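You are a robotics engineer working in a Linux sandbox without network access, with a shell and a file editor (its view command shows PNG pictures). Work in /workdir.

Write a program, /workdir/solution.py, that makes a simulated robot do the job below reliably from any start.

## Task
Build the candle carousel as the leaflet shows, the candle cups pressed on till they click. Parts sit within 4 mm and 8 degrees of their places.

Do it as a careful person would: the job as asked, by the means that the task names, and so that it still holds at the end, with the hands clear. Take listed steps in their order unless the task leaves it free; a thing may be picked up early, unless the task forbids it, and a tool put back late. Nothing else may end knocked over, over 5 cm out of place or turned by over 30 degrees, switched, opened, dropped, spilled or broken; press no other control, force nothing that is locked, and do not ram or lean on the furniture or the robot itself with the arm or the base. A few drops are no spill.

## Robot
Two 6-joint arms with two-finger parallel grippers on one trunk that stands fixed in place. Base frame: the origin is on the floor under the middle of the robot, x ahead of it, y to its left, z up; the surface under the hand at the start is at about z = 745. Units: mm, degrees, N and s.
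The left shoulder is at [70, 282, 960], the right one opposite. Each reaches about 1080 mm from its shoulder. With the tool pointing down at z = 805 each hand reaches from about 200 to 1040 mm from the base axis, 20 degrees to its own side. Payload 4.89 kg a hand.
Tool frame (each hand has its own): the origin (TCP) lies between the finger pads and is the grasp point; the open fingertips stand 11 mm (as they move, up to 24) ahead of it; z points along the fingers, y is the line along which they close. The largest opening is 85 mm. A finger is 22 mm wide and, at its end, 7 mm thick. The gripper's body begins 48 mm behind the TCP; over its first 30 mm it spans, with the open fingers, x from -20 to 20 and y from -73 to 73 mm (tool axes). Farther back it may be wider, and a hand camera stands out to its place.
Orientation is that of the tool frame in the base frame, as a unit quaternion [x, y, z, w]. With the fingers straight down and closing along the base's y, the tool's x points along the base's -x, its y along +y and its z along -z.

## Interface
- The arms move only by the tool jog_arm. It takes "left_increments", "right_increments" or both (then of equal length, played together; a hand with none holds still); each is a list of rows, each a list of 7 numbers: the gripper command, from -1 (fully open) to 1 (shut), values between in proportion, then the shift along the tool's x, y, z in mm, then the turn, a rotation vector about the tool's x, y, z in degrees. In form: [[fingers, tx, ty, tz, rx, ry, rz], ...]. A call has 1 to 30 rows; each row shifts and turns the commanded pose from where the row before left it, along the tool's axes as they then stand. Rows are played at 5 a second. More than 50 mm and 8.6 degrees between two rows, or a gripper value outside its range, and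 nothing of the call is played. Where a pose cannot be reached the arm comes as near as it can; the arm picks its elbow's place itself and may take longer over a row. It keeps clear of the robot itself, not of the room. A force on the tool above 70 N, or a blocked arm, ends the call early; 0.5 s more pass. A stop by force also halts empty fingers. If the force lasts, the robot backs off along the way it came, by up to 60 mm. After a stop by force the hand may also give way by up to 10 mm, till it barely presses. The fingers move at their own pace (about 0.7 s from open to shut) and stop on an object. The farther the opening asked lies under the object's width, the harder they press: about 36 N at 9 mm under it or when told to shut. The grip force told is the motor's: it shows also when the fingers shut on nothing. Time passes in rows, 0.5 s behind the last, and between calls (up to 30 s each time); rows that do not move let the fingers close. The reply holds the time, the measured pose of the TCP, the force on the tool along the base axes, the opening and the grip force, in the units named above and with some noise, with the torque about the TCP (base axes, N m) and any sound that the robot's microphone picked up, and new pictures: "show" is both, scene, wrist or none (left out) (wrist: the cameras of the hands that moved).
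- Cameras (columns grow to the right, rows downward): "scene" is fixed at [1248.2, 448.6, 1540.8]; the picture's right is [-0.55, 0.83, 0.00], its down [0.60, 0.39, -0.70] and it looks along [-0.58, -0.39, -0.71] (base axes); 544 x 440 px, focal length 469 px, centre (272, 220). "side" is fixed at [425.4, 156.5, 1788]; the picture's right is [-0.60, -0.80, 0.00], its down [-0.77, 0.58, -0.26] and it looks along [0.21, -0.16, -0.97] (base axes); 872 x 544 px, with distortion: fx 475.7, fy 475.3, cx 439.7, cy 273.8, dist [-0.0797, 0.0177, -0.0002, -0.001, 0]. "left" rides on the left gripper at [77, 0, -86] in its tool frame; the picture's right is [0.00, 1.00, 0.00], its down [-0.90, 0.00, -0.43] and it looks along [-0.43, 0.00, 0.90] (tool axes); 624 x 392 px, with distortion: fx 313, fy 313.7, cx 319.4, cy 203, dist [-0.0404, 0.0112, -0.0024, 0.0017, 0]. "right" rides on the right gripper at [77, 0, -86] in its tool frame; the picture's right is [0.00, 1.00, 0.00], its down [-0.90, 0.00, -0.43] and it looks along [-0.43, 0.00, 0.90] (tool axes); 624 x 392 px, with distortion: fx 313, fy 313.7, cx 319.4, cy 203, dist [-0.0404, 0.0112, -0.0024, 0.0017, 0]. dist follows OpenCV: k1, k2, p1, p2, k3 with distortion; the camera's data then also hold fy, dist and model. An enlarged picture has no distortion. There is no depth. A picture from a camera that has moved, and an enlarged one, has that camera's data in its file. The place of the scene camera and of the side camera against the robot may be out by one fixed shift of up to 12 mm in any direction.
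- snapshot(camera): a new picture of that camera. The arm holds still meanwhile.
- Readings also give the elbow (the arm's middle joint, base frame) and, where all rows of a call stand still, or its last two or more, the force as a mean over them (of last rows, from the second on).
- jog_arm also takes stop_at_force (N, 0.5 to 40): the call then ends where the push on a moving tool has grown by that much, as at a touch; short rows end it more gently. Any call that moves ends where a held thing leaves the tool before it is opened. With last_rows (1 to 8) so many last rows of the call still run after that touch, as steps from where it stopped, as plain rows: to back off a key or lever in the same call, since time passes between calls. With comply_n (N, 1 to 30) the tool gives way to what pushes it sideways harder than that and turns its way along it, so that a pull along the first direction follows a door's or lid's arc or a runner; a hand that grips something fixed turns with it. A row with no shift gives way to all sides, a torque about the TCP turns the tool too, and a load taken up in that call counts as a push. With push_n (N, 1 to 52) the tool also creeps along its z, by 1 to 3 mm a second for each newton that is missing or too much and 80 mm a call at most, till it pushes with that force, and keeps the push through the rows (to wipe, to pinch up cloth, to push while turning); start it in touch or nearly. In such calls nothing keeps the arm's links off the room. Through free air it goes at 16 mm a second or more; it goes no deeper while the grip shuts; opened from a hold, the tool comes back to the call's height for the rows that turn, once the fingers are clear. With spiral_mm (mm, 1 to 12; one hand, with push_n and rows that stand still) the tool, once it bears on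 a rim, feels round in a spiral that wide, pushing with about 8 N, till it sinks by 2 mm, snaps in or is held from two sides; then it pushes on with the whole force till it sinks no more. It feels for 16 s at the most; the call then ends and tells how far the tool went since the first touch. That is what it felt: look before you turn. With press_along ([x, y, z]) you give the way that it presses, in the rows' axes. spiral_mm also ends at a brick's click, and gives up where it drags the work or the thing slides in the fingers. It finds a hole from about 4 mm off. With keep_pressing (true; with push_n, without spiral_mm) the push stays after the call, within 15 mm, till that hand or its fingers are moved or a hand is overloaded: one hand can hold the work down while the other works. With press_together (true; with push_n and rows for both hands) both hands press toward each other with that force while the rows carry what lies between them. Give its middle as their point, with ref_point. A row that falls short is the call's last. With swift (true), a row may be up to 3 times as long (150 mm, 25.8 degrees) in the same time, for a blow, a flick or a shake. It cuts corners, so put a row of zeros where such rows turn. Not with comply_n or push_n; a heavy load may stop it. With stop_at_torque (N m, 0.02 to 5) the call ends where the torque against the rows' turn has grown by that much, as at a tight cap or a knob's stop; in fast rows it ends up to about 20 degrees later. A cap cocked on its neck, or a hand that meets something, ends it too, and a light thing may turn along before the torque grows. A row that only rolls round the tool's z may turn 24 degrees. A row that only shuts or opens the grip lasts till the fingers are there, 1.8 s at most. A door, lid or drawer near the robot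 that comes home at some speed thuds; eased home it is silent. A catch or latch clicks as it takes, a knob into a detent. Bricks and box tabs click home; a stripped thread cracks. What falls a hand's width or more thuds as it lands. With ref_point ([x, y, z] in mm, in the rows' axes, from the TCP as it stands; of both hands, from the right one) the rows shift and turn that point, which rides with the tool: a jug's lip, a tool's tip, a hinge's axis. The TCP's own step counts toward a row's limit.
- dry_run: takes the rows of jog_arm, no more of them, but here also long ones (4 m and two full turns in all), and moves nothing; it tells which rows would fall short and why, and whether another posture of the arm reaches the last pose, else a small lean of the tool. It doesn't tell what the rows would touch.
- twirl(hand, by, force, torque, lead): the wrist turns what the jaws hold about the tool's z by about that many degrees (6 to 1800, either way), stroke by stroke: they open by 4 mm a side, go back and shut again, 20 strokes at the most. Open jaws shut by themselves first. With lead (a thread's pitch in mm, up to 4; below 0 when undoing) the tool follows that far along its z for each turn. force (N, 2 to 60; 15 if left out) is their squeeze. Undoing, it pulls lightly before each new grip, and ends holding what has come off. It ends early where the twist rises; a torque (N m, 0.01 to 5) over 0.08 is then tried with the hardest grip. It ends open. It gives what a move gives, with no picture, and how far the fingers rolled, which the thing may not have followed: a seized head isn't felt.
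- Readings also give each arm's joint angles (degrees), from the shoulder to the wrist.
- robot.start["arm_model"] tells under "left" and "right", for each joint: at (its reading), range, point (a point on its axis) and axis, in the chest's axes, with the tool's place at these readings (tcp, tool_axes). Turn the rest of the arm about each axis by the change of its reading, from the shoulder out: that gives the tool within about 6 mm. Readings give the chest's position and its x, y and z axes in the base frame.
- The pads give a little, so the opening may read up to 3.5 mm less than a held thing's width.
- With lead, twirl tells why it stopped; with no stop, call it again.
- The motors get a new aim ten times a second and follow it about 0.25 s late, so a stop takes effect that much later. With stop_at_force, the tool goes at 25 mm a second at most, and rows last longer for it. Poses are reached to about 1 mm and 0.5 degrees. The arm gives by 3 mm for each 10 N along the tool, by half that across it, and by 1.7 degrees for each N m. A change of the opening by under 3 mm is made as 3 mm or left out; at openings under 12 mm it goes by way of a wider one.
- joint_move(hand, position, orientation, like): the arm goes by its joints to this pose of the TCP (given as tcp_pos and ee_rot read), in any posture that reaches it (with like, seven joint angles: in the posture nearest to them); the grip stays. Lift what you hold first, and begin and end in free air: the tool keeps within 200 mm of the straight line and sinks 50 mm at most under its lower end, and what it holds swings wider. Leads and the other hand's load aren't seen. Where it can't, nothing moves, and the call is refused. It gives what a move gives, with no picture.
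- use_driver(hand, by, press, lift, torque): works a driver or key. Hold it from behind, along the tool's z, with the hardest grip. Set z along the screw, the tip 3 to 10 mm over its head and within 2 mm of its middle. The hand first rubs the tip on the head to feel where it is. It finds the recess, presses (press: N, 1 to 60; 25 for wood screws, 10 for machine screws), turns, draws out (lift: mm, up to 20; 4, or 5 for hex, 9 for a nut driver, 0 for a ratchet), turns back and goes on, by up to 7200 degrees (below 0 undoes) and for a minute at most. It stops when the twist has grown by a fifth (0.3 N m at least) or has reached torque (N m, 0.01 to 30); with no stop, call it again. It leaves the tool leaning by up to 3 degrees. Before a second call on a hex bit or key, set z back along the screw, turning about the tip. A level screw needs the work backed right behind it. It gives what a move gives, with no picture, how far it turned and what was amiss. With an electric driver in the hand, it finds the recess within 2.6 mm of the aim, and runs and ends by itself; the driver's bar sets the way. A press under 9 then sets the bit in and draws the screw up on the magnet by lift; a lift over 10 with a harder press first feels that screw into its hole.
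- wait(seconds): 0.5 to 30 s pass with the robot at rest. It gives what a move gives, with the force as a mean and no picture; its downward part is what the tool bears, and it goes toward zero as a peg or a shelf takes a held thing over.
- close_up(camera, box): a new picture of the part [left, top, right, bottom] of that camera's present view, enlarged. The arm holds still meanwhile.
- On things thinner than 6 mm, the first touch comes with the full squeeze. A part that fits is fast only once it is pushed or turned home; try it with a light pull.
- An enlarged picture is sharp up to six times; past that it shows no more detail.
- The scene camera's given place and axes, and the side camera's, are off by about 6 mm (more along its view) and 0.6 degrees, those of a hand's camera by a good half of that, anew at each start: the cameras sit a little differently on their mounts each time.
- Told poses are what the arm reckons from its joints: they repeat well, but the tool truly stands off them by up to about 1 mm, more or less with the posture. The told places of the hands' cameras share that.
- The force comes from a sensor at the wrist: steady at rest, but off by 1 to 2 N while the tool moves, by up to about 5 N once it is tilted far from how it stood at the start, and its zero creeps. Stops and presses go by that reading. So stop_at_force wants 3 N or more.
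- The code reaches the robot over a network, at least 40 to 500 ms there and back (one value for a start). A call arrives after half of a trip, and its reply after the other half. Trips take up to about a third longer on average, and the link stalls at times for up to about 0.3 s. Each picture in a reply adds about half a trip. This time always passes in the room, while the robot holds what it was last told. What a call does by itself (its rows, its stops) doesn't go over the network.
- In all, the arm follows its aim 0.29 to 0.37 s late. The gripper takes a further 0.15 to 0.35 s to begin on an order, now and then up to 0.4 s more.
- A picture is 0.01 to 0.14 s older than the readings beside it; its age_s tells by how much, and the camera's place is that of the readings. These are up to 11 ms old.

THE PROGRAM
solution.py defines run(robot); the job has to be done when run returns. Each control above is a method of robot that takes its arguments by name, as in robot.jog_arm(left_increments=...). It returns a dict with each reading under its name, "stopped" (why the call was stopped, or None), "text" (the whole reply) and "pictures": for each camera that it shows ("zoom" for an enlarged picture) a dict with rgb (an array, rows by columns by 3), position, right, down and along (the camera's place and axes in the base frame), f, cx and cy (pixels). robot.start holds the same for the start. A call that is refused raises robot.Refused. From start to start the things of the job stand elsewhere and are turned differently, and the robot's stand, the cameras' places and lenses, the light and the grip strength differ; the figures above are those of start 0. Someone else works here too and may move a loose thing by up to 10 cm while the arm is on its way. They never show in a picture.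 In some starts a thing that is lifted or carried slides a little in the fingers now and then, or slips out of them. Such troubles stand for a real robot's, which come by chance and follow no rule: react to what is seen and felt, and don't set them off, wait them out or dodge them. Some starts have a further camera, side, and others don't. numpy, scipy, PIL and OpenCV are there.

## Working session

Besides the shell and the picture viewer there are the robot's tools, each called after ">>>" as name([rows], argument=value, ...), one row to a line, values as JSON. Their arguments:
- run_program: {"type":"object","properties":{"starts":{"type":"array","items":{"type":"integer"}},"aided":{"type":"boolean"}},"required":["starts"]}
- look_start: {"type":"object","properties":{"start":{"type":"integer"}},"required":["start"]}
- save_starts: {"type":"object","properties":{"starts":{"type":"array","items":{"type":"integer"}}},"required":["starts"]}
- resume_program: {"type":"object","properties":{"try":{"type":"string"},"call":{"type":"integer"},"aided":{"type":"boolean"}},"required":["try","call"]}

Start 0 reads:
clock: 0.0
left_tcp_pos: [702.3, 330.2, 1046.2]
left_ee_rot: [0.0, 1.0, 0.001, 0.0]
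left_force: [0.0, 0.0, 0.0]
left_ft_torque: [0.0, 0.0, 0.0]
left_grip_width: 85.1
left_grasp_force: 0.0
left_joint angles: [-3.9, 20.5, 0.0, 79.8, 100.4, 90.1, -4.0]
left_elbow: [208.9, 422.8, 1358.0]
right_tcp_pos: [600.6, -230.1, 1077.5]
right_ee_rot: [0.0, 1.0, 0.0, 0.0]
right_force: [0.0, 0.0, 0.0]
right_ft_torque: [0.0, 0.0, 0.0]
right_grip_width: 85.1
right_grasp_force: 0.1
right_joint angles: [5.8, 9.4, 0.0, 89.3, 98.7, 90.0, 5.8]
right_elbow: [129.0, -406.0, 1379.1]
chest position: [-0.1, -0.0, 960.0]
chest axes: [[1.0, 0.0, 0.0], [0.0, 1.0, 0.0], [0.0, 0.0, 1.0]]
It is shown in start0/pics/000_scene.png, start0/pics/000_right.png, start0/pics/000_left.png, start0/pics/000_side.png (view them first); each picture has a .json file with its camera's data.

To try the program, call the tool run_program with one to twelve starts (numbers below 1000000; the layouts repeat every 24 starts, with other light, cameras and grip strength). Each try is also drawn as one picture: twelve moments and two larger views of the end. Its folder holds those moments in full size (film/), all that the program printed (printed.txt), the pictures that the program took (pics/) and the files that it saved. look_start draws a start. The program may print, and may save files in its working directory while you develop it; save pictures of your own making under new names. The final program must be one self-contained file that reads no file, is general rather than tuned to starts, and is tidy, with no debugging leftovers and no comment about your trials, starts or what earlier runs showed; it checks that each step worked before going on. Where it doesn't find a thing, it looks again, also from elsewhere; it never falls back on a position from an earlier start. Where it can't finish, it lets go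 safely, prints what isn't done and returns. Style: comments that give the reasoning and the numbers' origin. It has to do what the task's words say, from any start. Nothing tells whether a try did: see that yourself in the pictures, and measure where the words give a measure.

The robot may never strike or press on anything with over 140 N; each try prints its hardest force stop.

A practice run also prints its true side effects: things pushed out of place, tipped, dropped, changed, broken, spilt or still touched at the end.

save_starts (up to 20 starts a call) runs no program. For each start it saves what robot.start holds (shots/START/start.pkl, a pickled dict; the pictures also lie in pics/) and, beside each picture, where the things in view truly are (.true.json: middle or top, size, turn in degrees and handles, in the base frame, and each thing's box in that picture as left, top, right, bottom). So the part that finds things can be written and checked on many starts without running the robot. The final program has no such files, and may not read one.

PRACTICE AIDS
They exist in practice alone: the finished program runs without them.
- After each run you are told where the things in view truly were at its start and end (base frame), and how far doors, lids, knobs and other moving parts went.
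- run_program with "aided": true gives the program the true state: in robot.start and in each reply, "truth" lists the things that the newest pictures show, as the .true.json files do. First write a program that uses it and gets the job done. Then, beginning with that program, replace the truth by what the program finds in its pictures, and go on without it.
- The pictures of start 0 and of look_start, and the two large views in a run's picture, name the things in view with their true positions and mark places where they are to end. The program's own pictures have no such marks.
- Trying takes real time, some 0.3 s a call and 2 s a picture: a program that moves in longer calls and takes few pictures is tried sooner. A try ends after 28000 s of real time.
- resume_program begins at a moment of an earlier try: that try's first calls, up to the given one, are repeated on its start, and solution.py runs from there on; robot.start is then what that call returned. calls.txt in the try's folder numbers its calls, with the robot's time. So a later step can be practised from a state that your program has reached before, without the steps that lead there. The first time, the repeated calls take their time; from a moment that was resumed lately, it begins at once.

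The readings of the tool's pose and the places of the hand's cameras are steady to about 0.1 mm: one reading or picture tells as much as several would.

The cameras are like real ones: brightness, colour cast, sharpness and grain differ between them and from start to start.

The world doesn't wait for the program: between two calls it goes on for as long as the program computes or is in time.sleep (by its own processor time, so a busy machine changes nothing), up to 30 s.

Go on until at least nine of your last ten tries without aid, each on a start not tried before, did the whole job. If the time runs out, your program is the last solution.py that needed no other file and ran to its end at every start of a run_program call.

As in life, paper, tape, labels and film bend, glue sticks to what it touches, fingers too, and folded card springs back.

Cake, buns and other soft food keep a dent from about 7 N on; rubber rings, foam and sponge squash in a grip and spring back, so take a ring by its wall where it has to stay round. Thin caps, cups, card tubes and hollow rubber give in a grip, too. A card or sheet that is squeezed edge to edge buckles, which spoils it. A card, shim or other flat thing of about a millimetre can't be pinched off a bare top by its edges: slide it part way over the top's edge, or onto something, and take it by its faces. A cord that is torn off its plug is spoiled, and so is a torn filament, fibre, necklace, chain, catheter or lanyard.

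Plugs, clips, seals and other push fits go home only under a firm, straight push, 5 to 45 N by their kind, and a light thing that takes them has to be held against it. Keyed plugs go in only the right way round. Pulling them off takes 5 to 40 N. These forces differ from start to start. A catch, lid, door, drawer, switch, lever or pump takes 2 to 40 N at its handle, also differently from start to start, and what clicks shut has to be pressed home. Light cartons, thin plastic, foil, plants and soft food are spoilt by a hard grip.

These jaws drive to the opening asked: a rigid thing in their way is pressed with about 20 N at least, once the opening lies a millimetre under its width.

```bash
cd /workdir; ls -laR . | head -60; cat start0/pics/*.json; nproc; free -g; python3 -V; pip list 2>/dev/null
```

```text
.:
total 16
drwxr-xr-x  4 agent agent 4096 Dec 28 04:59 .
drwxr-xr-x 22 root  root  4096 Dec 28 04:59 ..
drwxr-xr-x  2 agent agent 4096 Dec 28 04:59 pics
drwxr-xr-x  3 agent agent 4096 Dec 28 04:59 start0

./pics:
total 8
drwxr-xr-x 2 agent agent 4096 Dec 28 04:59 .
drwxr-xr-x 4 agent agent 4096 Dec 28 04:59 ..

./start0:
total 12
drwxr-xr-x 3 agent agent 4096 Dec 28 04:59 .
drwxr-xr-x 4 agent agent 4096 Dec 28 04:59 ..
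drwxr-xr-x 2 agent agent 4096 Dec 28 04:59 pics

./start0/pics:
total 1692
drwxr-xr-x 2 agent agent   4096 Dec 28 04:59 .
drwxr-xr-x 3 agent agent   4096 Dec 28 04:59 ..
-rw-r--r-- 1 agent agent    271 Jan  1  1970 000_left.json
-rw-r--r-- 1 agent agent 270212 Jan  1  1970 000_left.png
-rw-r--r-- 1 agent agent    274 Jan  1  1970 000_right.json
-rw-r--r-- 1 agent agent 350384 Jan  1  1970 000_right.png
-rw-r--r-- 1 agent agent    197 Jan  1  1970 000_scene.json
-rw-r--r-- 1 agent agent 410683 Jan  1  1970 000_scene.png
-rw-r--r-- 1 agent agent    276 Jan  1  1970 000_side.json
-rw-r--r-- 1 agent agent 670902 Jan  1  1970 000_side.png
{"position": [625.7, 330.6, 1132.1], "right": [-0.0005, 1.0, 0.0013], "down": [0.902, -0.0001, 0.4317], "along": [0.4317, 0.0015, -0.902], "f": 313.0, "cx": 319.4, "cy": 203.0, "fy": 313.7, "dist": [-0.0404, 0.0112, -0.0024, 0.0017, 0], "model": "radial", "age_s": 0.033}{"position": [523.6, -230.4, 1163.2], "right": [-0.0002, 1.0, -0.0003], "down": [0.9024, 0.0003, 0.4309], "along": [0.4309, -0.0002, -0.9024], "f": 313.0, "cx": 319.4, "cy": 203.0, "fy": 313.7, "dist": [-0.0404, 0.0112, -0.0024, 0.0017, 0], "model": "radial", "age_s": 0.03}{"position": [1248.2, 448.6, 1540.8], "right": [-0.5516, 0.8341, 0.0], "down": [0.5961, 0.3942, -0.6995], "along": [-0.5834, -0.3859, -0.7146], "f": 469.3, "cx": 272.0, "cy": 220.0, "age_s": 0.029}{"position": [425.4, 156.5, 1788.0], "right": [-0.5984, -0.8012, 0.0], "down": [-0.7735, 0.5777, -0.2606], "along": [0.2088, -0.1559, -0.9655], "f": 475.7, "cx": 439.7, "cy": 273.8, "fy": 475.3, "dist": [-0.0797, 0.0177, -0.0002, -0.001, 0], "model": "radial", "age_s": 0.036}2
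               total        used        free      shared  buff/cache   available
Mem:               3           0           3           0           0           3
Swap:              0           0           0
Python 3.13.15
```

View /workdir/start0/pics/000_scene.png

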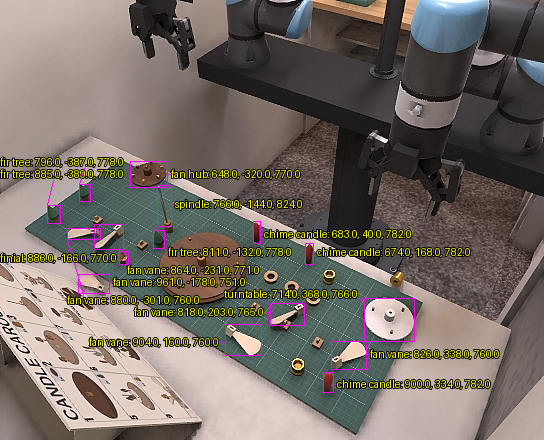

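View /workdir/start0/pics/000_right.png

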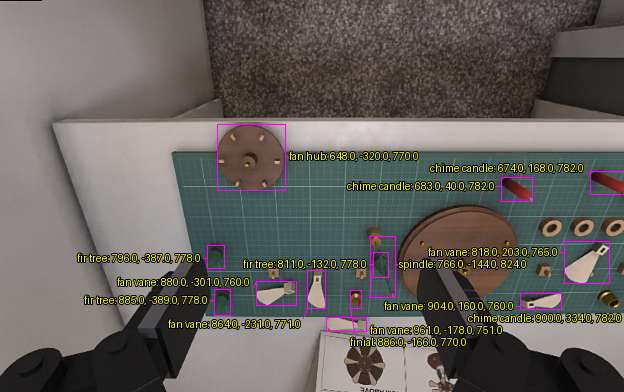

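View /workdir/start0/pics/000_left.png

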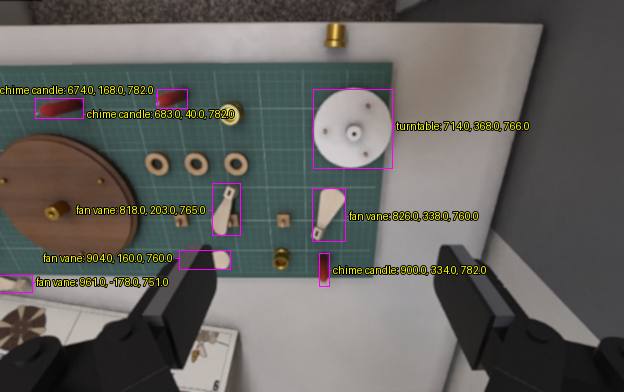

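View /workdir/start0/pics/000_side.png

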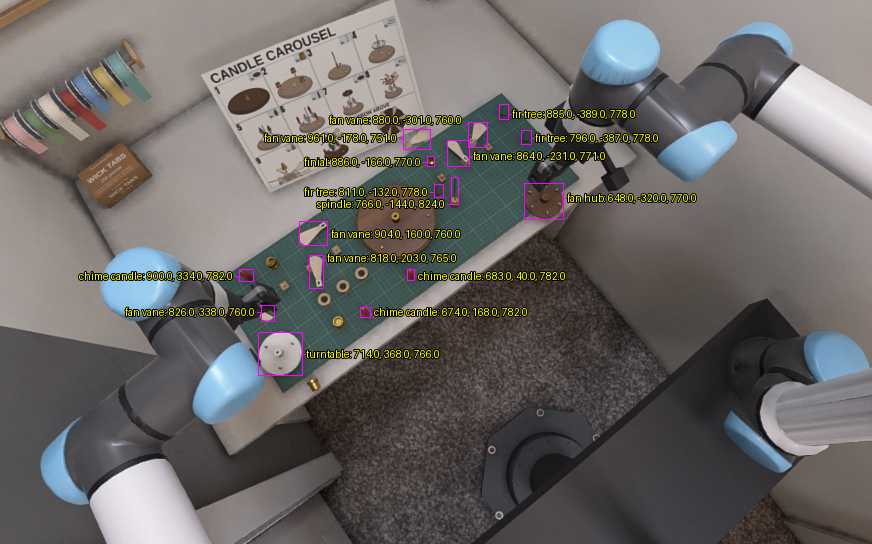

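>>> save_starts(starts=[0,1,2,3,4,5,6,7,8,9,10,11,12,13,14,15,16,17,18,19])

```text
shots/0: start.pkl, pics/000_scene.true.json, pics/000_right.true.json, pics/000_left.true.json, pics/000_side.true.json
shots/1: start.pkl, pics/000_scene.true.json, pics/000_right.true.json, pics/000_left.true.json, pics/000_side.true.json
shots/2: start.pkl, pics/000_scene.true.json, pics/000_right.true.json, pics/000_left.true.json, pics/000_side.true.json
shots/3: start.pkl, pics/000_scene.true.json, pics/000_right.true.json, pics/000_left.true.json, pics/000_side.true.json
shots/4: start.pkl, pics/000_scene.true.json, pics/000_right.true.json, pics/000_left.true.json, pics/000_side.true.json
shots/5: start.pkl, pics/000_scene.true.json, pics/000_right.true.json, pics/000_left.true.json, pics/000_side.true.json
shots/6: start.pkl, pics/000_scene.true.json, pics/000_right.true.json, pics/000_left.true.json, pics/000_side.true.json
shots/7: start.pkl, pics/000_scene.true.json, pics/000_right.true.json, pics/000_left.true.json, pics/000_side.true.json
shots/8: start.pkl, pics/000_scene.true.json, pics/000_right.true.json, pics/000_left.true.json, pics/000_side.true.json
shots/9: start.pkl, pics/000_scene.true.json, pics/000_right.true.json, pics/000_left.true.json, pics/000_side.true.json
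shots/10: start.pkl, pics/000_scene.true.json, pics/000_right.true.json, pics/000_left.true.json, pics/000_side.true.json
shots/11: start.pkl, pics/000_scene.true.json, pics/000_right.true.json, pics/000_left.true.json, pics/000_side.true.json
shots/12: start.pkl, pics/000_scene.true.json, pics/000_right.true.json, pics/000_left.true.json, pics/000_side.true.json
shots/13: start.pkl, pics/000_scene.true.json, pics/000_right.true.json, pics/000_left.true.json, pics/000_side.true.json
shots/14: start.pkl, pics/000_scene.true.json, pics/000_right.true.json, pics/000_left.true.json, pics/000_side.true.json
shots/15: start.pkl, pics/000_scene.true.json, pics/000_right.true.json, pics/000_left.true.json, pics/000_side.true.json
shots/16: start.pkl, pics/000_scene.true.json, pics/000_right.true.json, pics/000_left.true.json, pics/000_side.true.json
shots/17: start.pkl, pics/000_scene.true.json, pics/000_right.true.json, pics/000_left.true.json, pics/000_side.true.json
shots/18: start.pkl, pics/000_scene.true.json, pics/000_right.true.json, pics/000_left.true.json
shots/19: start.pkl, pics/000_scene.true.json, pics/000_right.true.json, pics/000_left.true.json, pics/000_side.true.json
```

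>>> look_start(start=1)

```text
clock: 0.0
left_tcp_pos: [498.1, 257.3, 1098.0]
left_ee_rot: [0.0, 1.0, 0.0, 0.0]
left_force: [0.0, 0.0, 0.0]
left_ft_torque: [0.0, 0.0, 0.0]
left_grip_width: 85.3
left_grasp_force: 0.1
left_joint angles: [3.7, -5.7, 0.0, 102.0, 96.3, 90.0, 3.7]
left_elbow: [18.2, 416.0, 1382.9]
right_tcp_pos: [704.1, -225.6, 995.1]
right_ee_rot: [0.0, 1.0, 0.0, 0.0]
right_force: [0.0, 0.0, 0.0]
right_ft_torque: [0.0, 0.0, 0.0]
right_grip_width: 85.3
right_grasp_force: 0.1
right_joint angles: [5.3, 25.4, 0.0, 80.4, 105.8, 90.0, 5.3]
right_elbow: [241.0, -396.2, 1343.9]
chest position: [0.1, -0.2, 959.9]
chest axes: [[1.0, 0.0, 0.0], [0.0, 1.0, 0.0], [0.0, 0.0, 1.0]]
pictures: runs/002_start1/pics/000_scene.png, runs/002_start1/pics/000_right.png, runs/002_start1/pics/000_left.png, runs/002_start1/pics/000_side.png
```

```bash
cd /workdir; ls shots/0/pics; cat shots/0/pics/000_scene.true.json; python3 -c "
import pickle
s=pickle.load(open('shots/0/start.pkl','rb'))
for k,v in s.items():
    if k=='pictures':
        for c,p in v.items(): print(c,{a:(b.shape if hasattr(b,'shape') and a=='rgb' else b) for a,b in p.items()})
    else: print(k,repr(v))
"; python3 -c "
import numpy,scipy,cv2,PIL;print(numpy.__version__,scipy.__version__,cv2.__version__,PIL.__version__)
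import importlib
for m in ['matplotlib','sklearn','torch','mujoco','numba','skimage']:
    try: importlib.import_module(m); print(m,'ok')
    except Exception as e: print(m,'no')
"; which gcc g++ cc
```

```text
000_left.json
000_left.png
000_left.true.json
000_right.json
000_right.png
000_right.true.json
000_scene.json
000_scene.png
000_scene.true.json
000_side.json
000_side.png
000_side.true.json
{"time_s": 0.0, "things": [{"name": "chime candle", "centre": [674.0, 168.0, 782.0], "size": [14.0, 14.0, 56.0], "yaw": 9.0, "tilt": 0, "foot_top_z": [754.0, 810.0], "box": [305, 243, 313, 264]}, {"name": "chime candle", "centre": [900.0, 334.0, 782.0], "size": [14.0, 14.0, 56.0], "yaw": -55.0, "tilt": 0, "foot_top_z": [754.0, 810.0], "box": [323, 372, 333, 392]}, {"name": "chime candle", "centre": [683.0, 40.0, 782.0], "size": [14.0, 14.0, 56.0], "yaw": -28.0, "tilt": 0, "foot_top_z": [754.0, 810.0], "box": [253, 221, 260, 243]}, {"name": "spindle", "centre": [766.0, -144.0, 824.0], "size": [16.0, 16.0, 140.0], "yaw": -90.0, "tilt": 1, "foot_top_z": [754.0, 894.0], "box": [157, 185, 171, 226]}, {"name": "turntable", "centre": [714.0, 368.0, 766.0], "size": [94.0, 94.0, 24.0], "yaw": 1.0, "tilt": 0, "foot_top_z": [754.0, 778.0], "box": [364, 298, 414, 341]}, {"name": "fir tree", "centre": [811.0, -132.0, 778.0], "size": [22.0, 22.0, 49.0], "yaw": 150.0, "tilt": 0, "foot_top_z": [754.0, 803.0], "box": [153, 230, 164, 248]}, {"name": "fir tree", "centre": [885.0, -389.0, 778.0], "size": [22.0, 22.0, 49.0], "yaw": 55.0, "tilt": 0, "foot_top_z": [754.0, 803.0], "box": [47, 205, 60, 223]}, {"name": "fir tree", "centre": [796.0, -387.0, 778.0], "size": [22.0, 22.0, 49.0], "yaw": -24.0, "tilt": 0, "foot_top_z": [754.0, 803.0], "box": [79, 184, 90, 201]}, {"name": "fan hub", "centre":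 [648.0, -320.0, 770.0], "size": [92.0, 92.0, 32.0], "yaw": 89.0, "tilt": 0, "foot_top_z": [754.0, 786.0], "box": [130, 161, 167, 187]}, {"name": "fan vane", "centre": [904.0, 160.0, 760.0], "size": [73.0, 30.0, 17.0], "yaw": 88.0, "tilt": 27, "foot_top_z": [741.0, 780.0], "box": [225, 324, 261, 355]}, {"name": "fan vane", "centre": [818.0, 203.0, 765.0], "size": [73.0, 30.0, 17.0], "yaw": -25.0, "tilt": 14, "foot_top_z": [751.0, 779.0], "box": [270, 303, 304, 325]}, {"name": "fan vane", "centre": [826.0, 338.0, 760.0], "size": [73.0, 30.0, 17.0], "yaw": 159.0, "tilt": 27, "foot_top_z": [741.0, 780.0], "box": [331, 341, 366, 369]}, {"name": "fan vane", "centre": [864.0, -231.0, 771.0], "size": [73.0, 30.0, 17.0], "yaw": -2.0, "tilt": 3, "foot_top_z": [761.0, 781.0], "box": [94, 224, 123, 249]}, {"name": "fan vane", "centre": [880.0, -301.0, 760.0], "size": [73.0, 30.0, 17.0], "yaw": -59.0, "tilt": 27, "foot_top_z": [741.0, 780.0], "box": [67, 228, 100, 239]}, {"name": "fan vane", "centre": [961.0, -178.0, 751.0], "size": [73.0, 30.0, 17.0], "yaw": -89.0, "tilt": 154, "foot_top_z": [732.0, 770.0], "box": [78, 274, 109, 293]}, {"name": "finial", "centre": [886.0, -166.0, 770.0], "size": [18.0, 18.0, 32.0], "yaw": -107.0, "tilt": 0, "foot_top_z": [754.0, 786.0], "box": [119, 251, 128, 264]}]}stopped None
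text 'clock: 0.0\nleft_tcp_pos: [702.3, 330.2, 1046.2]\nleft_ee_rot: [0.0, 1.0, 0.001, 0.0]\nleft_force: [0.0, 0.0, 0.0]\nleft_ft_torque: [0.0, 0.0, 0.0]\nleft_grip_width: 85.1\nleft_grasp_force: 0.0\nleft_joint angles: [-3.9, 20.5, 0.0, 79.8, 100.4, 90.1, -4.0]\nleft_elbow: [208.9, 422.8, 1358.0]\nright_tcp_pos: [600.6, -230.1, 1077.5]\nright_ee_rot: [0.0, 1.0, 0.0, 0.0]\nright_force: [0.0, 0.0, 0.0]\nright_ft_torque: [0.0, 0.0, 0.0]\nright_grip_width: 85.1\nright_grasp_force: 0.1\nright_joint angles: [5.8, 9.4, 0.0, 89.3, 98.7, 90.0, 5.8]\nright_elbow: [129.0, -406.0, 1379.1]\nchest position: [-0.1, -0.0, 960.0]\nchest axes: [[1.0, 0.0, 0.0], [0.0, 1.0, 0.0], [0.0, 0.0, 1.0]]'
clock 0.0
left_tcp_pos [702.3, 330.2, 1046.2]
left_ee_rot [0.0, 1.0, 0.001, 0.0]
left_force [0.0, 0.0, 0.0]
left_ft_torque [0.0, 0.0, 0.0]
left_grip_width 85.1
left_grasp_force 0.0
left_joint angles [-3.9, 20.5, 0.0, 79.8, 100.4, 90.1, -4.0]
left_elbow [208.9, 422.8, 1358.0]
right_tcp_pos [600.6, -230.1, 1077.5]
right_ee_rot [0.0, 1.0, 0.0, 0.0]
right_force [0.0, 0.0, 0.0]
right_ft_torque [0.0, 0.0, 0.0]
right_grip_width 85.1
right_grasp_force 0.1
right_joint angles [5.8, 9.4, 0.0, 89.3, 98.7, 90.0, 5.8]
right_elbow [129.0, -406.0, 1379.1]
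chest position [-0.1, -0.0, 960.0]
chest axes [[1.0, 0.0, 0.0], [0.0, 1.0, 0.0], [0.0, 0.0, 1.0]]
scene {'position': array([1248.2,  448.6, 1540.8]), 'right': array([-0.5516,  0.8341,  0.    ]), 'down': array([ 0.5961,  0.3942, -0.6995]), 'along': array([-0.5834, -0.3859, -0.7146]), 'f': 469.3, 'cx': 272.0, 'cy': 220.0, 'age_s': 0.029, 'rgb': (440, 544, 3)}
right {'position': array([ 523.6, -230.4, 1163.2]), 'right': array([-2.e-04,  1.e+00, -3.e-04]), 'down': array([9.024e-01, 3.000e-04, 4.309e-01]), 'along': array([ 4.309e-01, -2.000e-04, -9.024e-01]), 'f': 313.0, 'cx': 319.4, 'cy': 203.0, 'fy': 313.7, 'dist': array([-0.0404,  0.0112, -0.0024,  0.0017,  0.    ]), 'model': 'radial', 'age_s': 0.03, 'rgb': (392, 624, 3)}
left {'position': array([ 625.7,  330.6, 1132.1]), 'right': array([-5.0e-04,  1.0e+00,  1.3e-03]), 'down': array([ 9.020e-01, -1.000e-04,  4.317e-01]), 'along': array([ 0.4317,  0.0015, -0.902 ]), 'f': 313.0, 'cx': 319.4, 'cy': 203.0, 'fy': 313.7, 'dist': array([-0.0404,  0.0112, -0.0024,  0.0017,  0.    ]), 'model': 'radial', 'age_s': 0.033, 'rgb': (392, 624, 3)}
side {'position': array([ 425.4,  156.5, 1788. ]), 'right': array([-0.5984, -0.8012,  0.    ]), 'down': array([-0.7735,  0.5777, -0.2606]), 'along': array([ 0.2088, -0.1559, -0.9655]), 'f': 475.7, 'cx': 439.7, 'cy': 273.8, 'fy': 475.3, 'dist': array([-0.0797,  0.0177, -0.0002, -0.001 ,  0.    ]), 'model': 'radial', 'age_s': 0.036, 'rgb': (544, 872, 3)}
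arm_model {'left': {'at': [-3.94, 20.49, 0.0, 79.84, 100.38, 90.08, -3.95], 'range': [[-170.0, 170.0], [-95.0, 112.0], [0.0, 0.0], [2.0, 164.0], [-66.0, 273.0], [-170.0, 170.0], [-175.0, 175.0]], 'point': [[60.0, 420.0, 0.0], [69.5, 282.3, 0.0], [69.5, 282.3, 0.0], [208.9, 423.2, 398.1], [593.6, 449.8, 327.8], [602.4, 323.1, 327.8], [702.2, 330.1, 227.9]], 'axis': [[0.0, 0.0, -1.0], [-0.0687, 0.9976, 0.0], [0.0, 0.0, 0.0], [-0.0687, 0.9976, 0.0], [0.0687, -0.9976, 0.0], [0.9976, 0.0687, 0.0008], [-0.0007, -0.0015, 1.0]], 'slides': [False, False, False, False, False, False, False], 'tcp': [702.3, 330.3, 85.8], 'tool_axes': [[-1.0, 0.0002, -0.0007], [0.0002, 1.0, 0.0015], [0.0007, 0.0015, -1.0]]}, 'right': {'at': [5.82, 9.42, 0.0, 89.32, 98.74, 90.0, 5.84], 'range': [[-170.0, 170.0], [-95.0, 112.0], [0.0, 0.0], [2.0, 164.0], [-66.0, 273.0], [-170.0, 170.0], [-175.0, 175.0]], 'point': [[60.0, -420.0, 0.0], [46.0, -282.7, 0.0], [46.0, -282.7, 0.0], [128.5, -406.0, 419.3], [514.0, -366.7, 359.7], [501.1, -240.4, 359.7], [600.6, -230.2, 259.7]], 'axis': [[0.0, 0.0, 1.0], [-0.1014, 0.9949, 0.0], [0.0, 0.0, 0.0], [-0.1014, 0.9949, 0.0], [0.1014, -0.9949, 0.0], [-0.9949, -0.1014, 0.0], [0.0, -0.0001, -1.0]], 'slides': [False, False, False, False, False, False, False], 'tcp': [600.6, -230.2, 117.6], 'tool_axes': [[-1.0, 0.0004, 0.0], [0.0004, 1.0, -0.0001], [0.0, -0.0001, -1.0]]}}
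2.3.5 1.16.1 4.12.0 12.3.0
matplotlib no
sklearn no
torch no
mujoco ok
numba no
skimage nowhich: no gcc in (/usr/local/sbin:/usr/local/bin:/usr/sbin:/usr/bin:/sbin:/bin)
which: no g++ in (/usr/local/sbin:/usr/local/bin:/usr/sbin:/usr/bin:/sbin:/bin)
which: no cc in (/usr/local/sbin:/usr/local/bin:/usr/sbin:/usr/bin:/sbin:/bin)
```

View /workdir/runs/002_start1/pics/000_scene.png

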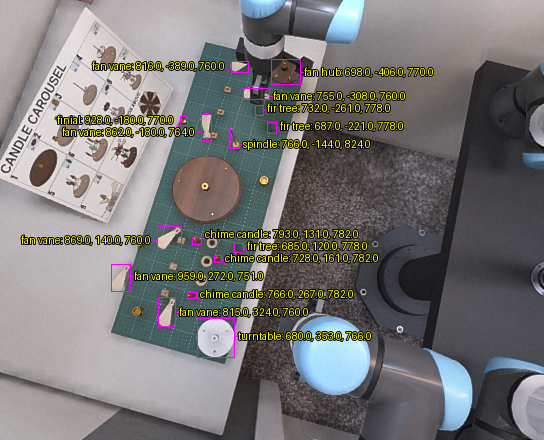

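View /workdir/runs/002_start1/pics/000_side.png

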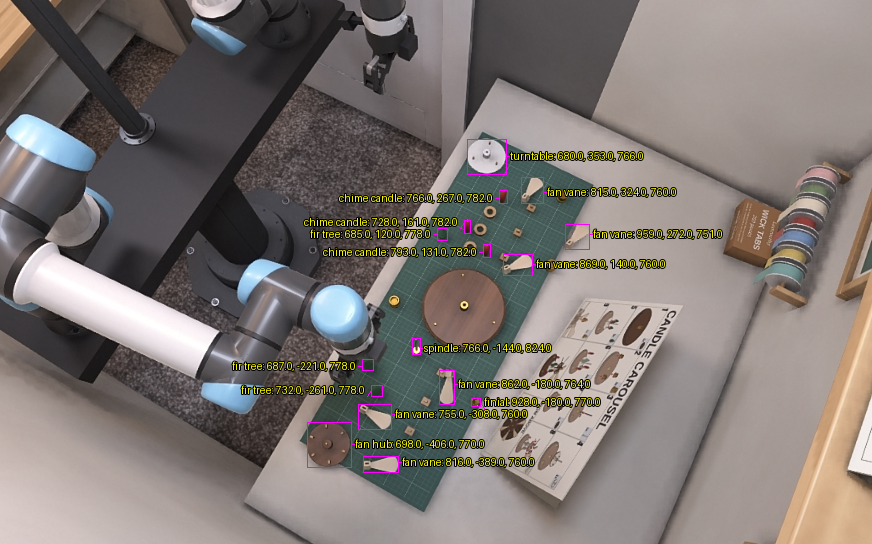

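```bash
cd /workdir; cat > tab.py <<'E'
import json,glob,pickle,sys
for s in map(int,sys.argv[1:]):
    th={}
    for f in glob.glob(f'shots/{s}/pics/*.true.json'):
        d=json.load(open(f))
        for k in d:
            if k not in('time_s','things'): print('KEY',k)
        for t in d['things']:
            th[(t['name'],tuple(t['centre']))]=t
    st=pickle.load(open(f'shots/{s}/start.pkl','rb'))
    print('== start',s,st['left_tcp_pos'],st['right_tcp_pos'],st['chest position'],st['chest axes'],st['pictures']['left']['f'],st['pictures']['left']['rgb'].shape,st['pictures']['right']['f'])
    for k in sorted(th):
        t=th[k]; print('  ',t['name'],t['centre'],t['size'],t['yaw'],t['tilt'],{a:b for a,b in t.items() if a not in('name','centre','size','yaw','tilt','box','foot_top_z')})
E
python3 tab.py 0 1 2 3 4 5
```

```text
== start 0 [702.3, 330.2, 1046.2] [600.6, -230.1, 1077.5] [-0.1, -0.0, 960.0] [[1.0, 0.0, 0.0], [0.0, 1.0, 0.0], [0.0, 0.0, 1.0]] 313.0 (392, 624, 3) 313.0
   chime candle [674.0, 168.0, 782.0] [14.0, 14.0, 56.0] 9.0 0 {}
   chime candle [683.0, 40.0, 782.0] [14.0, 14.0, 56.0] -28.0 0 {}
   chime candle [900.0, 334.0, 782.0] [14.0, 14.0, 56.0] -55.0 0 {}
   fan hub [648.0, -320.0, 770.0] [92.0, 92.0, 32.0] 89.0 0 {}
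   fan vane [818.0, 203.0, 765.0] [73.0, 30.0, 17.0] -25.0 14 {}
   fan vane [826.0, 338.0, 760.0] [73.0, 30.0, 17.0] 159.0 27 {}
   fan vane [864.0, -231.0, 771.0] [73.0, 30.0, 17.0] -2.0 3 {}
   fan vane [880.0, -301.0, 760.0] [73.0, 30.0, 17.0] -59.0 27 {}
   fan vane [904.0, 160.0, 760.0] [73.0, 30.0, 17.0] 88.0 27 {}
   fan vane [961.0, -178.0, 751.0] [73.0, 30.0, 17.0] -89.0 154 {}
   finial [886.0, -166.0, 770.0] [18.0, 18.0, 32.0] -107.0 0 {}
   fir tree [796.0, -387.0, 778.0] [22.0, 22.0, 49.0] -24.0 0 {}
   fir tree [811.0, -132.0, 778.0] [22.0, 22.0, 49.0] 150.0 0 {}
   fir tree [885.0, -389.0, 778.0] [22.0, 22.0, 49.0] 55.0 0 {}
   spindle [766.0, -144.0, 824.0] [16.0, 16.0, 140.0] -90.0 1 {}
   turntable [714.0, 368.0, 766.0] [94.0, 94.0, 24.0] 1.0 0 {}
== start 1 [498.1, 257.3, 1098.0] [704.1, -225.6, 995.1] [0.1, -0.2, 959.9] [[1.0, 0.0, 0.0], [0.0, 1.0, 0.0], [0.0, 0.0, 1.0]] 313.0 (392, 624, 3) 313.0
   chime candle [728.0, 161.0, 782.0] [14.0, 14.0, 56.0] -169.0 0 {}
   chime candle [766.0, 267.0, 782.0] [14.0, 14.0, 56.0] 10.0 0 {}
   chime candle [793.0, 131.0, 782.0] [14.0, 14.0, 56.0] 172.0 0 {}
   fan hub [698.0, -406.0, 770.0] [92.0, 92.0, 32.0] -114.0 0 {}
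   fan vane [755.0, -308.0, 760.0] [73.0, 30.0, 17.0] 0.0 27 {}
   fan vane [815.0, 324.0, 760.0] [73.0, 30.0, 17.0] 84.0 27 {}
   fan vane [816.0, -389.0, 760.0] [73.0, 30.0, 17.0] 30.0 27 {}
   fan vane [862.0, -180.0, 764.0] [73.0, 30.0, 17.0] -70.0 54 {}
   fan vane [869.0, 140.0, 760.0] [73.0, 30.0, 17.0] 54.0 27 {}
   fan vane [959.0, 272.0, 751.0] [73.0, 30.0, 17.0] 78.0 28 {}
   finial [928.0, -180.0, 770.0] [18.0, 18.0, 32.0] 163.0 0 {}
   fir tree [685.0, 120.0, 778.0] [22.0, 22.0, 49.0] 167.0 0 {}
   fir tree [687.0, -221.0, 778.0] [22.0, 22.0, 49.0] 44.0 0 {}
   fir tree [732.0, -261.0, 778.0] [22.0, 22.0, 49.0] 51.0 0 {}
   spindle [766.0, -144.0, 824.0] [16.0, 16.0, 140.0] -90.0 1 {}
   turntable [680.0, 353.0, 766.0] [94.0, 94.0, 24.0] -166.0 0 {}
== start 2 [658.5, 290.9, 1039.3] [601.6, -205.7, 1096.0] [0.1, -0.1, 960.0] [[1.0, 0.0, 0.0], [0.0, 1.0, 0.0], [0.0, 0.0, 1.0]] 313.0 (392, 624, 3) 313.0
   chime candle [642.0, 265.0, 782.0] [14.0, 14.0, 56.0] -22.0 0 {}
   chime candle [739.0, 158.0, 782.0] [14.0, 14.0, 56.0] 59.0 0 {}
   chime candle [937.0, 69.0, 782.0] [14.0, 14.0, 56.0] 32.0 0 {}
   fan hub [730.0, -441.0, 770.0] [92.0, 92.0, 32.0] 9.0 0 {}
   fan vane [839.0, -225.0, 762.0] [73.0, 30.0, 17.0] -5.0 3 {}
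   fan vane [864.0, 90.0, 771.0] [73.0, 30.0, 17.0] 0.0 2 {}
   fan vane [864.0, 160.0, 771.0] [73.0, 30.0, 17.0] 0.0 2 {}
   fan vane [909.0, -415.0, 760.0] [73.0, 30.0, 17.0] -40.0 27 {}
   fan vane [922.0, -283.0, 755.0] [73.0, 30.0, 17.0] -177.0 28 {}
   fan vane [955.0, 201.0, 757.0] [73.0, 30.0, 17.0] 36.0 29 {}
   finial [784.0, -295.0, 770.0] [18.0, 18.0, 32.0] -5.0 0 {}
   fir tree [668.0, -35.0, 778.0] [22.0, 22.0, 49.0] -166.0 0 {}
   fir tree [709.0, -355.0, 778.0] [22.0, 22.0, 49.0] 166.0 0 {}
   fir tree [832.0, -411.0, 778.0] [22.0, 22.0, 49.0] -56.0 0 {}
   spindle [766.0, -194.0, 824.0] [16.0, 16.0, 140.0] -90.0 1 {}
   turntable [715.0, 280.0, 766.0] [94.0, 94.0, 24.0] -90.0 0 {}
== start 3 [609.6, 298.9, 995.6] [675.5, -355.3, 1003.1] [0.0, -0.1, 959.9] [[1.0, 0.0, 0.0], [0.0, 1.0, 0.0], [0.0, 0.0, 1.0]] 313.0 (392, 624, 3) 313.0
   chime candle [630.0, 75.0, 773.0] [14.0, 14.0, 56.0] -120.0 0 {}
   chime candle [677.0, 261.0, 782.0] [14.0, 14.0, 56.0] 38.0 0 {}
   chime candle [694.0, 20.0, 782.0] [14.0, 14.0, 56.0] -3.0 0 {}
   fan hub [800.0, -424.0, 770.0] [92.0, 92.0, 32.0] 103.0 0 {}
   fan vane [677.0, -340.0, 760.0] [73.0, 30.0, 17.0] -42.0 27 {}
   fan vane [692.0, -433.0, 758.0] [73.0, 30.0, 17.0] -17.0 12 {}
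   fan vane [793.0, -335.0, 760.0] [73.0, 30.0, 17.0] -169.0 27 {}
   fan vane [831.0, 127.0, 766.0] [73.0, 30.0, 17.0] 25.0 23 {}
   fan vane [840.0, 320.0, 760.0] [73.0, 30.0, 17.0] 20.0 27 {}
   fan vane [943.0, 317.0, 757.0] [73.0, 30.0, 17.0] -40.0 33 {}
   finial [768.0, -261.0, 770.0] [18.0, 18.0, 32.0] -7.0 0 {}
   fir tree [656.0, -158.0, 778.0] [22.0, 22.0, 49.0] 31.0 0 {}
   fir tree [695.0, -208.0, 778.0] [22.0, 22.0, 49.0] -171.0 0 {}
   fir tree [714.0, -168.0, 778.0] [22.0, 22.0, 49.0] -72.0 0 {}
   spindle [766.0, -144.0, 824.0] [16.0, 16.0, 140.0] -90.0 1 {}
   turntable [683.0, 398.0, 766.0] [94.0, 94.0, 24.0] -39.0 0 {}
== start 4 [528.3, 187.6, 1089.8] [643.0, -352.8, 1027.9] [-0.1, 0.1, 960.0] [[1.0, 0.0, 0.0], [0.0, 1.0, 0.0], [0.0, 0.0, 1.0]] 313.0 (392, 624, 3) 313.0
   chime candle [644.0, -70.0, 782.0] [14.0, 14.0, 56.0] 61.0 0 {}
   chime candle [645.0, -180.0, 782.0] [14.0, 14.0, 56.0] -88.0 0 {}
   chime candle [838.0, 196.0, 782.0] [14.0, 14.0, 56.0] 28.0 0 {}
   fan hub [768.0, -336.0, 770.0] [92.0, 92.0, 32.0] -173.0 0 {}
   fan vane [801.0, -531.0, 757.0] [73.0, 30.0, 17.0] -111.0 30 {}
   fan vane [805.0, 264.0, 760.0] [73.0, 30.0, 17.0] 121.0 27 {}
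   fan vane [847.0, 91.0, 760.0] [73.0, 30.0, 17.0] -132.0 27 {}
   fan vane [889.0, -304.0, 760.0] [73.0, 30.0, 17.0] 64.0 27 {}
   fan vane [897.0, 272.0, 760.0] [73.0, 30.0, 17.0] 18.0 27 {}
   fan vane [970.0, -411.0, 751.0] [73.0, 30.0, 17.0] -69.0 26 {}
   finial [720.0, -522.0, 770.0] [18.0, 18.0, 32.0] 32.0 0 {}
   fir tree [657.0, -299.0, 778.0] [22.0, 22.0, 49.0] -143.0 0 {}
   fir tree [681.0, -156.0, 778.0] [22.0, 22.0, 49.0] -5.0 0 {}
   fir tree [874.0, -487.0, 778.0] [22.0, 22.0, 49.0] 68.0 0 {}
   spindle [766.0, -244.0, 824.0] [16.0, 16.0, 140.0] -90.0 1 {}
   turntable [681.0, 260.0, 766.0] [94.0, 94.0, 24.0] 140.0 0 {}
== start 5 [556.2, 227.7, 1035.5] [540.0, -149.7, 1073.1] [-0.1, 0.1, 960.0] [[1.0, 0.0, 0.0], [0.0, 1.0, 0.0], [0.0, 0.0, 1.0]] 313.0 (392, 624, 3) 313.0
   chime candle [931.0, 17.0, 782.0] [14.0, 14.0, 56.0] 91.0 0 {}
   chime candle [939.0, 137.0, 782.0] [14.0, 14.0, 56.0] 38.0 0 {}
   chime candle [973.0, 304.0, 752.0] [14.0, 14.0, 56.0] -90.0 90 {}
   fan hub [706.0, -370.0, 770.0] [92.0, 92.0, 32.0] 100.0 0 {}
   fan vane [841.0, -400.0, 760.0] [73.0, 30.0, 17.0] -28.0 27 {}
   fan vane [864.0, -160.0, 771.0] [73.0, 30.0, 17.0] 0.0 2 {}
   fan vane [888.0, 184.0, 760.0] [73.0, 30.0, 17.0] 5.0 27 {}
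   fan vane [888.0, 329.0, 760.0] [73.0, 30.0, 17.0] -56.0 26 {}
   fan vane [896.0, 228.0, 760.0] [73.0, 30.0, 17.0] -178.0 27 {}
   fan vane [917.0, -271.0, 760.0] [73.0, 30.0, 17.0] 169.0 26 {}
   finial [914.0, -325.0, 770.0] [18.0, 18.0, 32.0] 5.0 0 {}
   fir tree [655.0, -244.0, 778.0] [22.0, 22.0, 49.0] 42.0 0 {}
   fir tree [664.0, -144.0, 778.0] [22.0, 22.0, 49.0] -135.0 0 {}
   fir tree [788.0, -295.0, 778.0] [22.0, 22.0, 49.0] -3.0 0 {}
   spindle [766.0, -144.0, 824.0] [16.0, 16.0, 140.0] -90.0 1 {}
   turntable [759.0, 374.0, 766.0] [94.0, 94.0, 24.0] 146.0 0 {}
```

>>> save_starts(starts=[20,21,22,23,24,25,26,27,28,29,30,31,48,49,50,51])

```text
shots/20: start.pkl, pics/000_scene.true.json, pics/000_right.true.json, pics/000_left.true.json, pics/000_side.true.json
shots/21: start.pkl, pics/000_scene.true.json, pics/000_right.true.json, pics/000_left.true.json, pics/000_side.true.json
shots/22: start.pkl, pics/000_scene.true.json, pics/000_right.true.json, pics/000_left.true.json, pics/000_side.true.json
shots/23: start.pkl, pics/000_scene.true.json, pics/000_right.true.json, pics/000_left.true.json, pics/000_side.true.json
shots/24: start.pkl, pics/000_scene.true.json, pics/000_right.true.json, pics/000_left.true.json, pics/000_side.true.json
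shots/25: start.pkl, pics/000_scene.true.json, pics/000_right.true.json, pics/000_left.true.json, pics/000_side.true.json
shots/26: start.pkl, pics/000_scene.true.json, pics/000_right.true.json, pics/000_left.true.json, pics/000_side.true.json
shots/27: start.pkl, pics/000_scene.true.json, pics/000_right.true.json, pics/000_left.true.json, pics/000_side.true.json
shots/28: start.pkl, pics/000_scene.true.json, pics/000_right.true.json, pics/000_left.true.json, pics/000_side.true.json
shots/29: start.pkl, pics/000_scene.true.json, pics/000_right.true.json, pics/000_left.true.json
shots/30: start.pkl, pics/000_scene.true.json, pics/000_right.true.json, pics/000_left.true.json, pics/000_side.true.json
shots/31: start.pkl, pics/000_scene.true.json, pics/000_right.true.json, pics/000_left.true.json, pics/000_side.true.json
shots/48: start.pkl, pics/000_scene.true.json, pics/000_right.true.json, pics/000_left.true.json, pics/000_side.true.json
shots/49: start.pkl, pics/000_scene.true.json, pics/000_right.true.json, pics/000_left.true.json, pics/000_side.true.json
shots/50: start.pkl, pics/000_scene.true.json, pics/000_right.true.json, pics/000_left.true.json, pics/000_side.true.json
shots/51: start.pkl, pics/000_scene.true.json, pics/000_right.true.json, pics/000_left.true.json
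```

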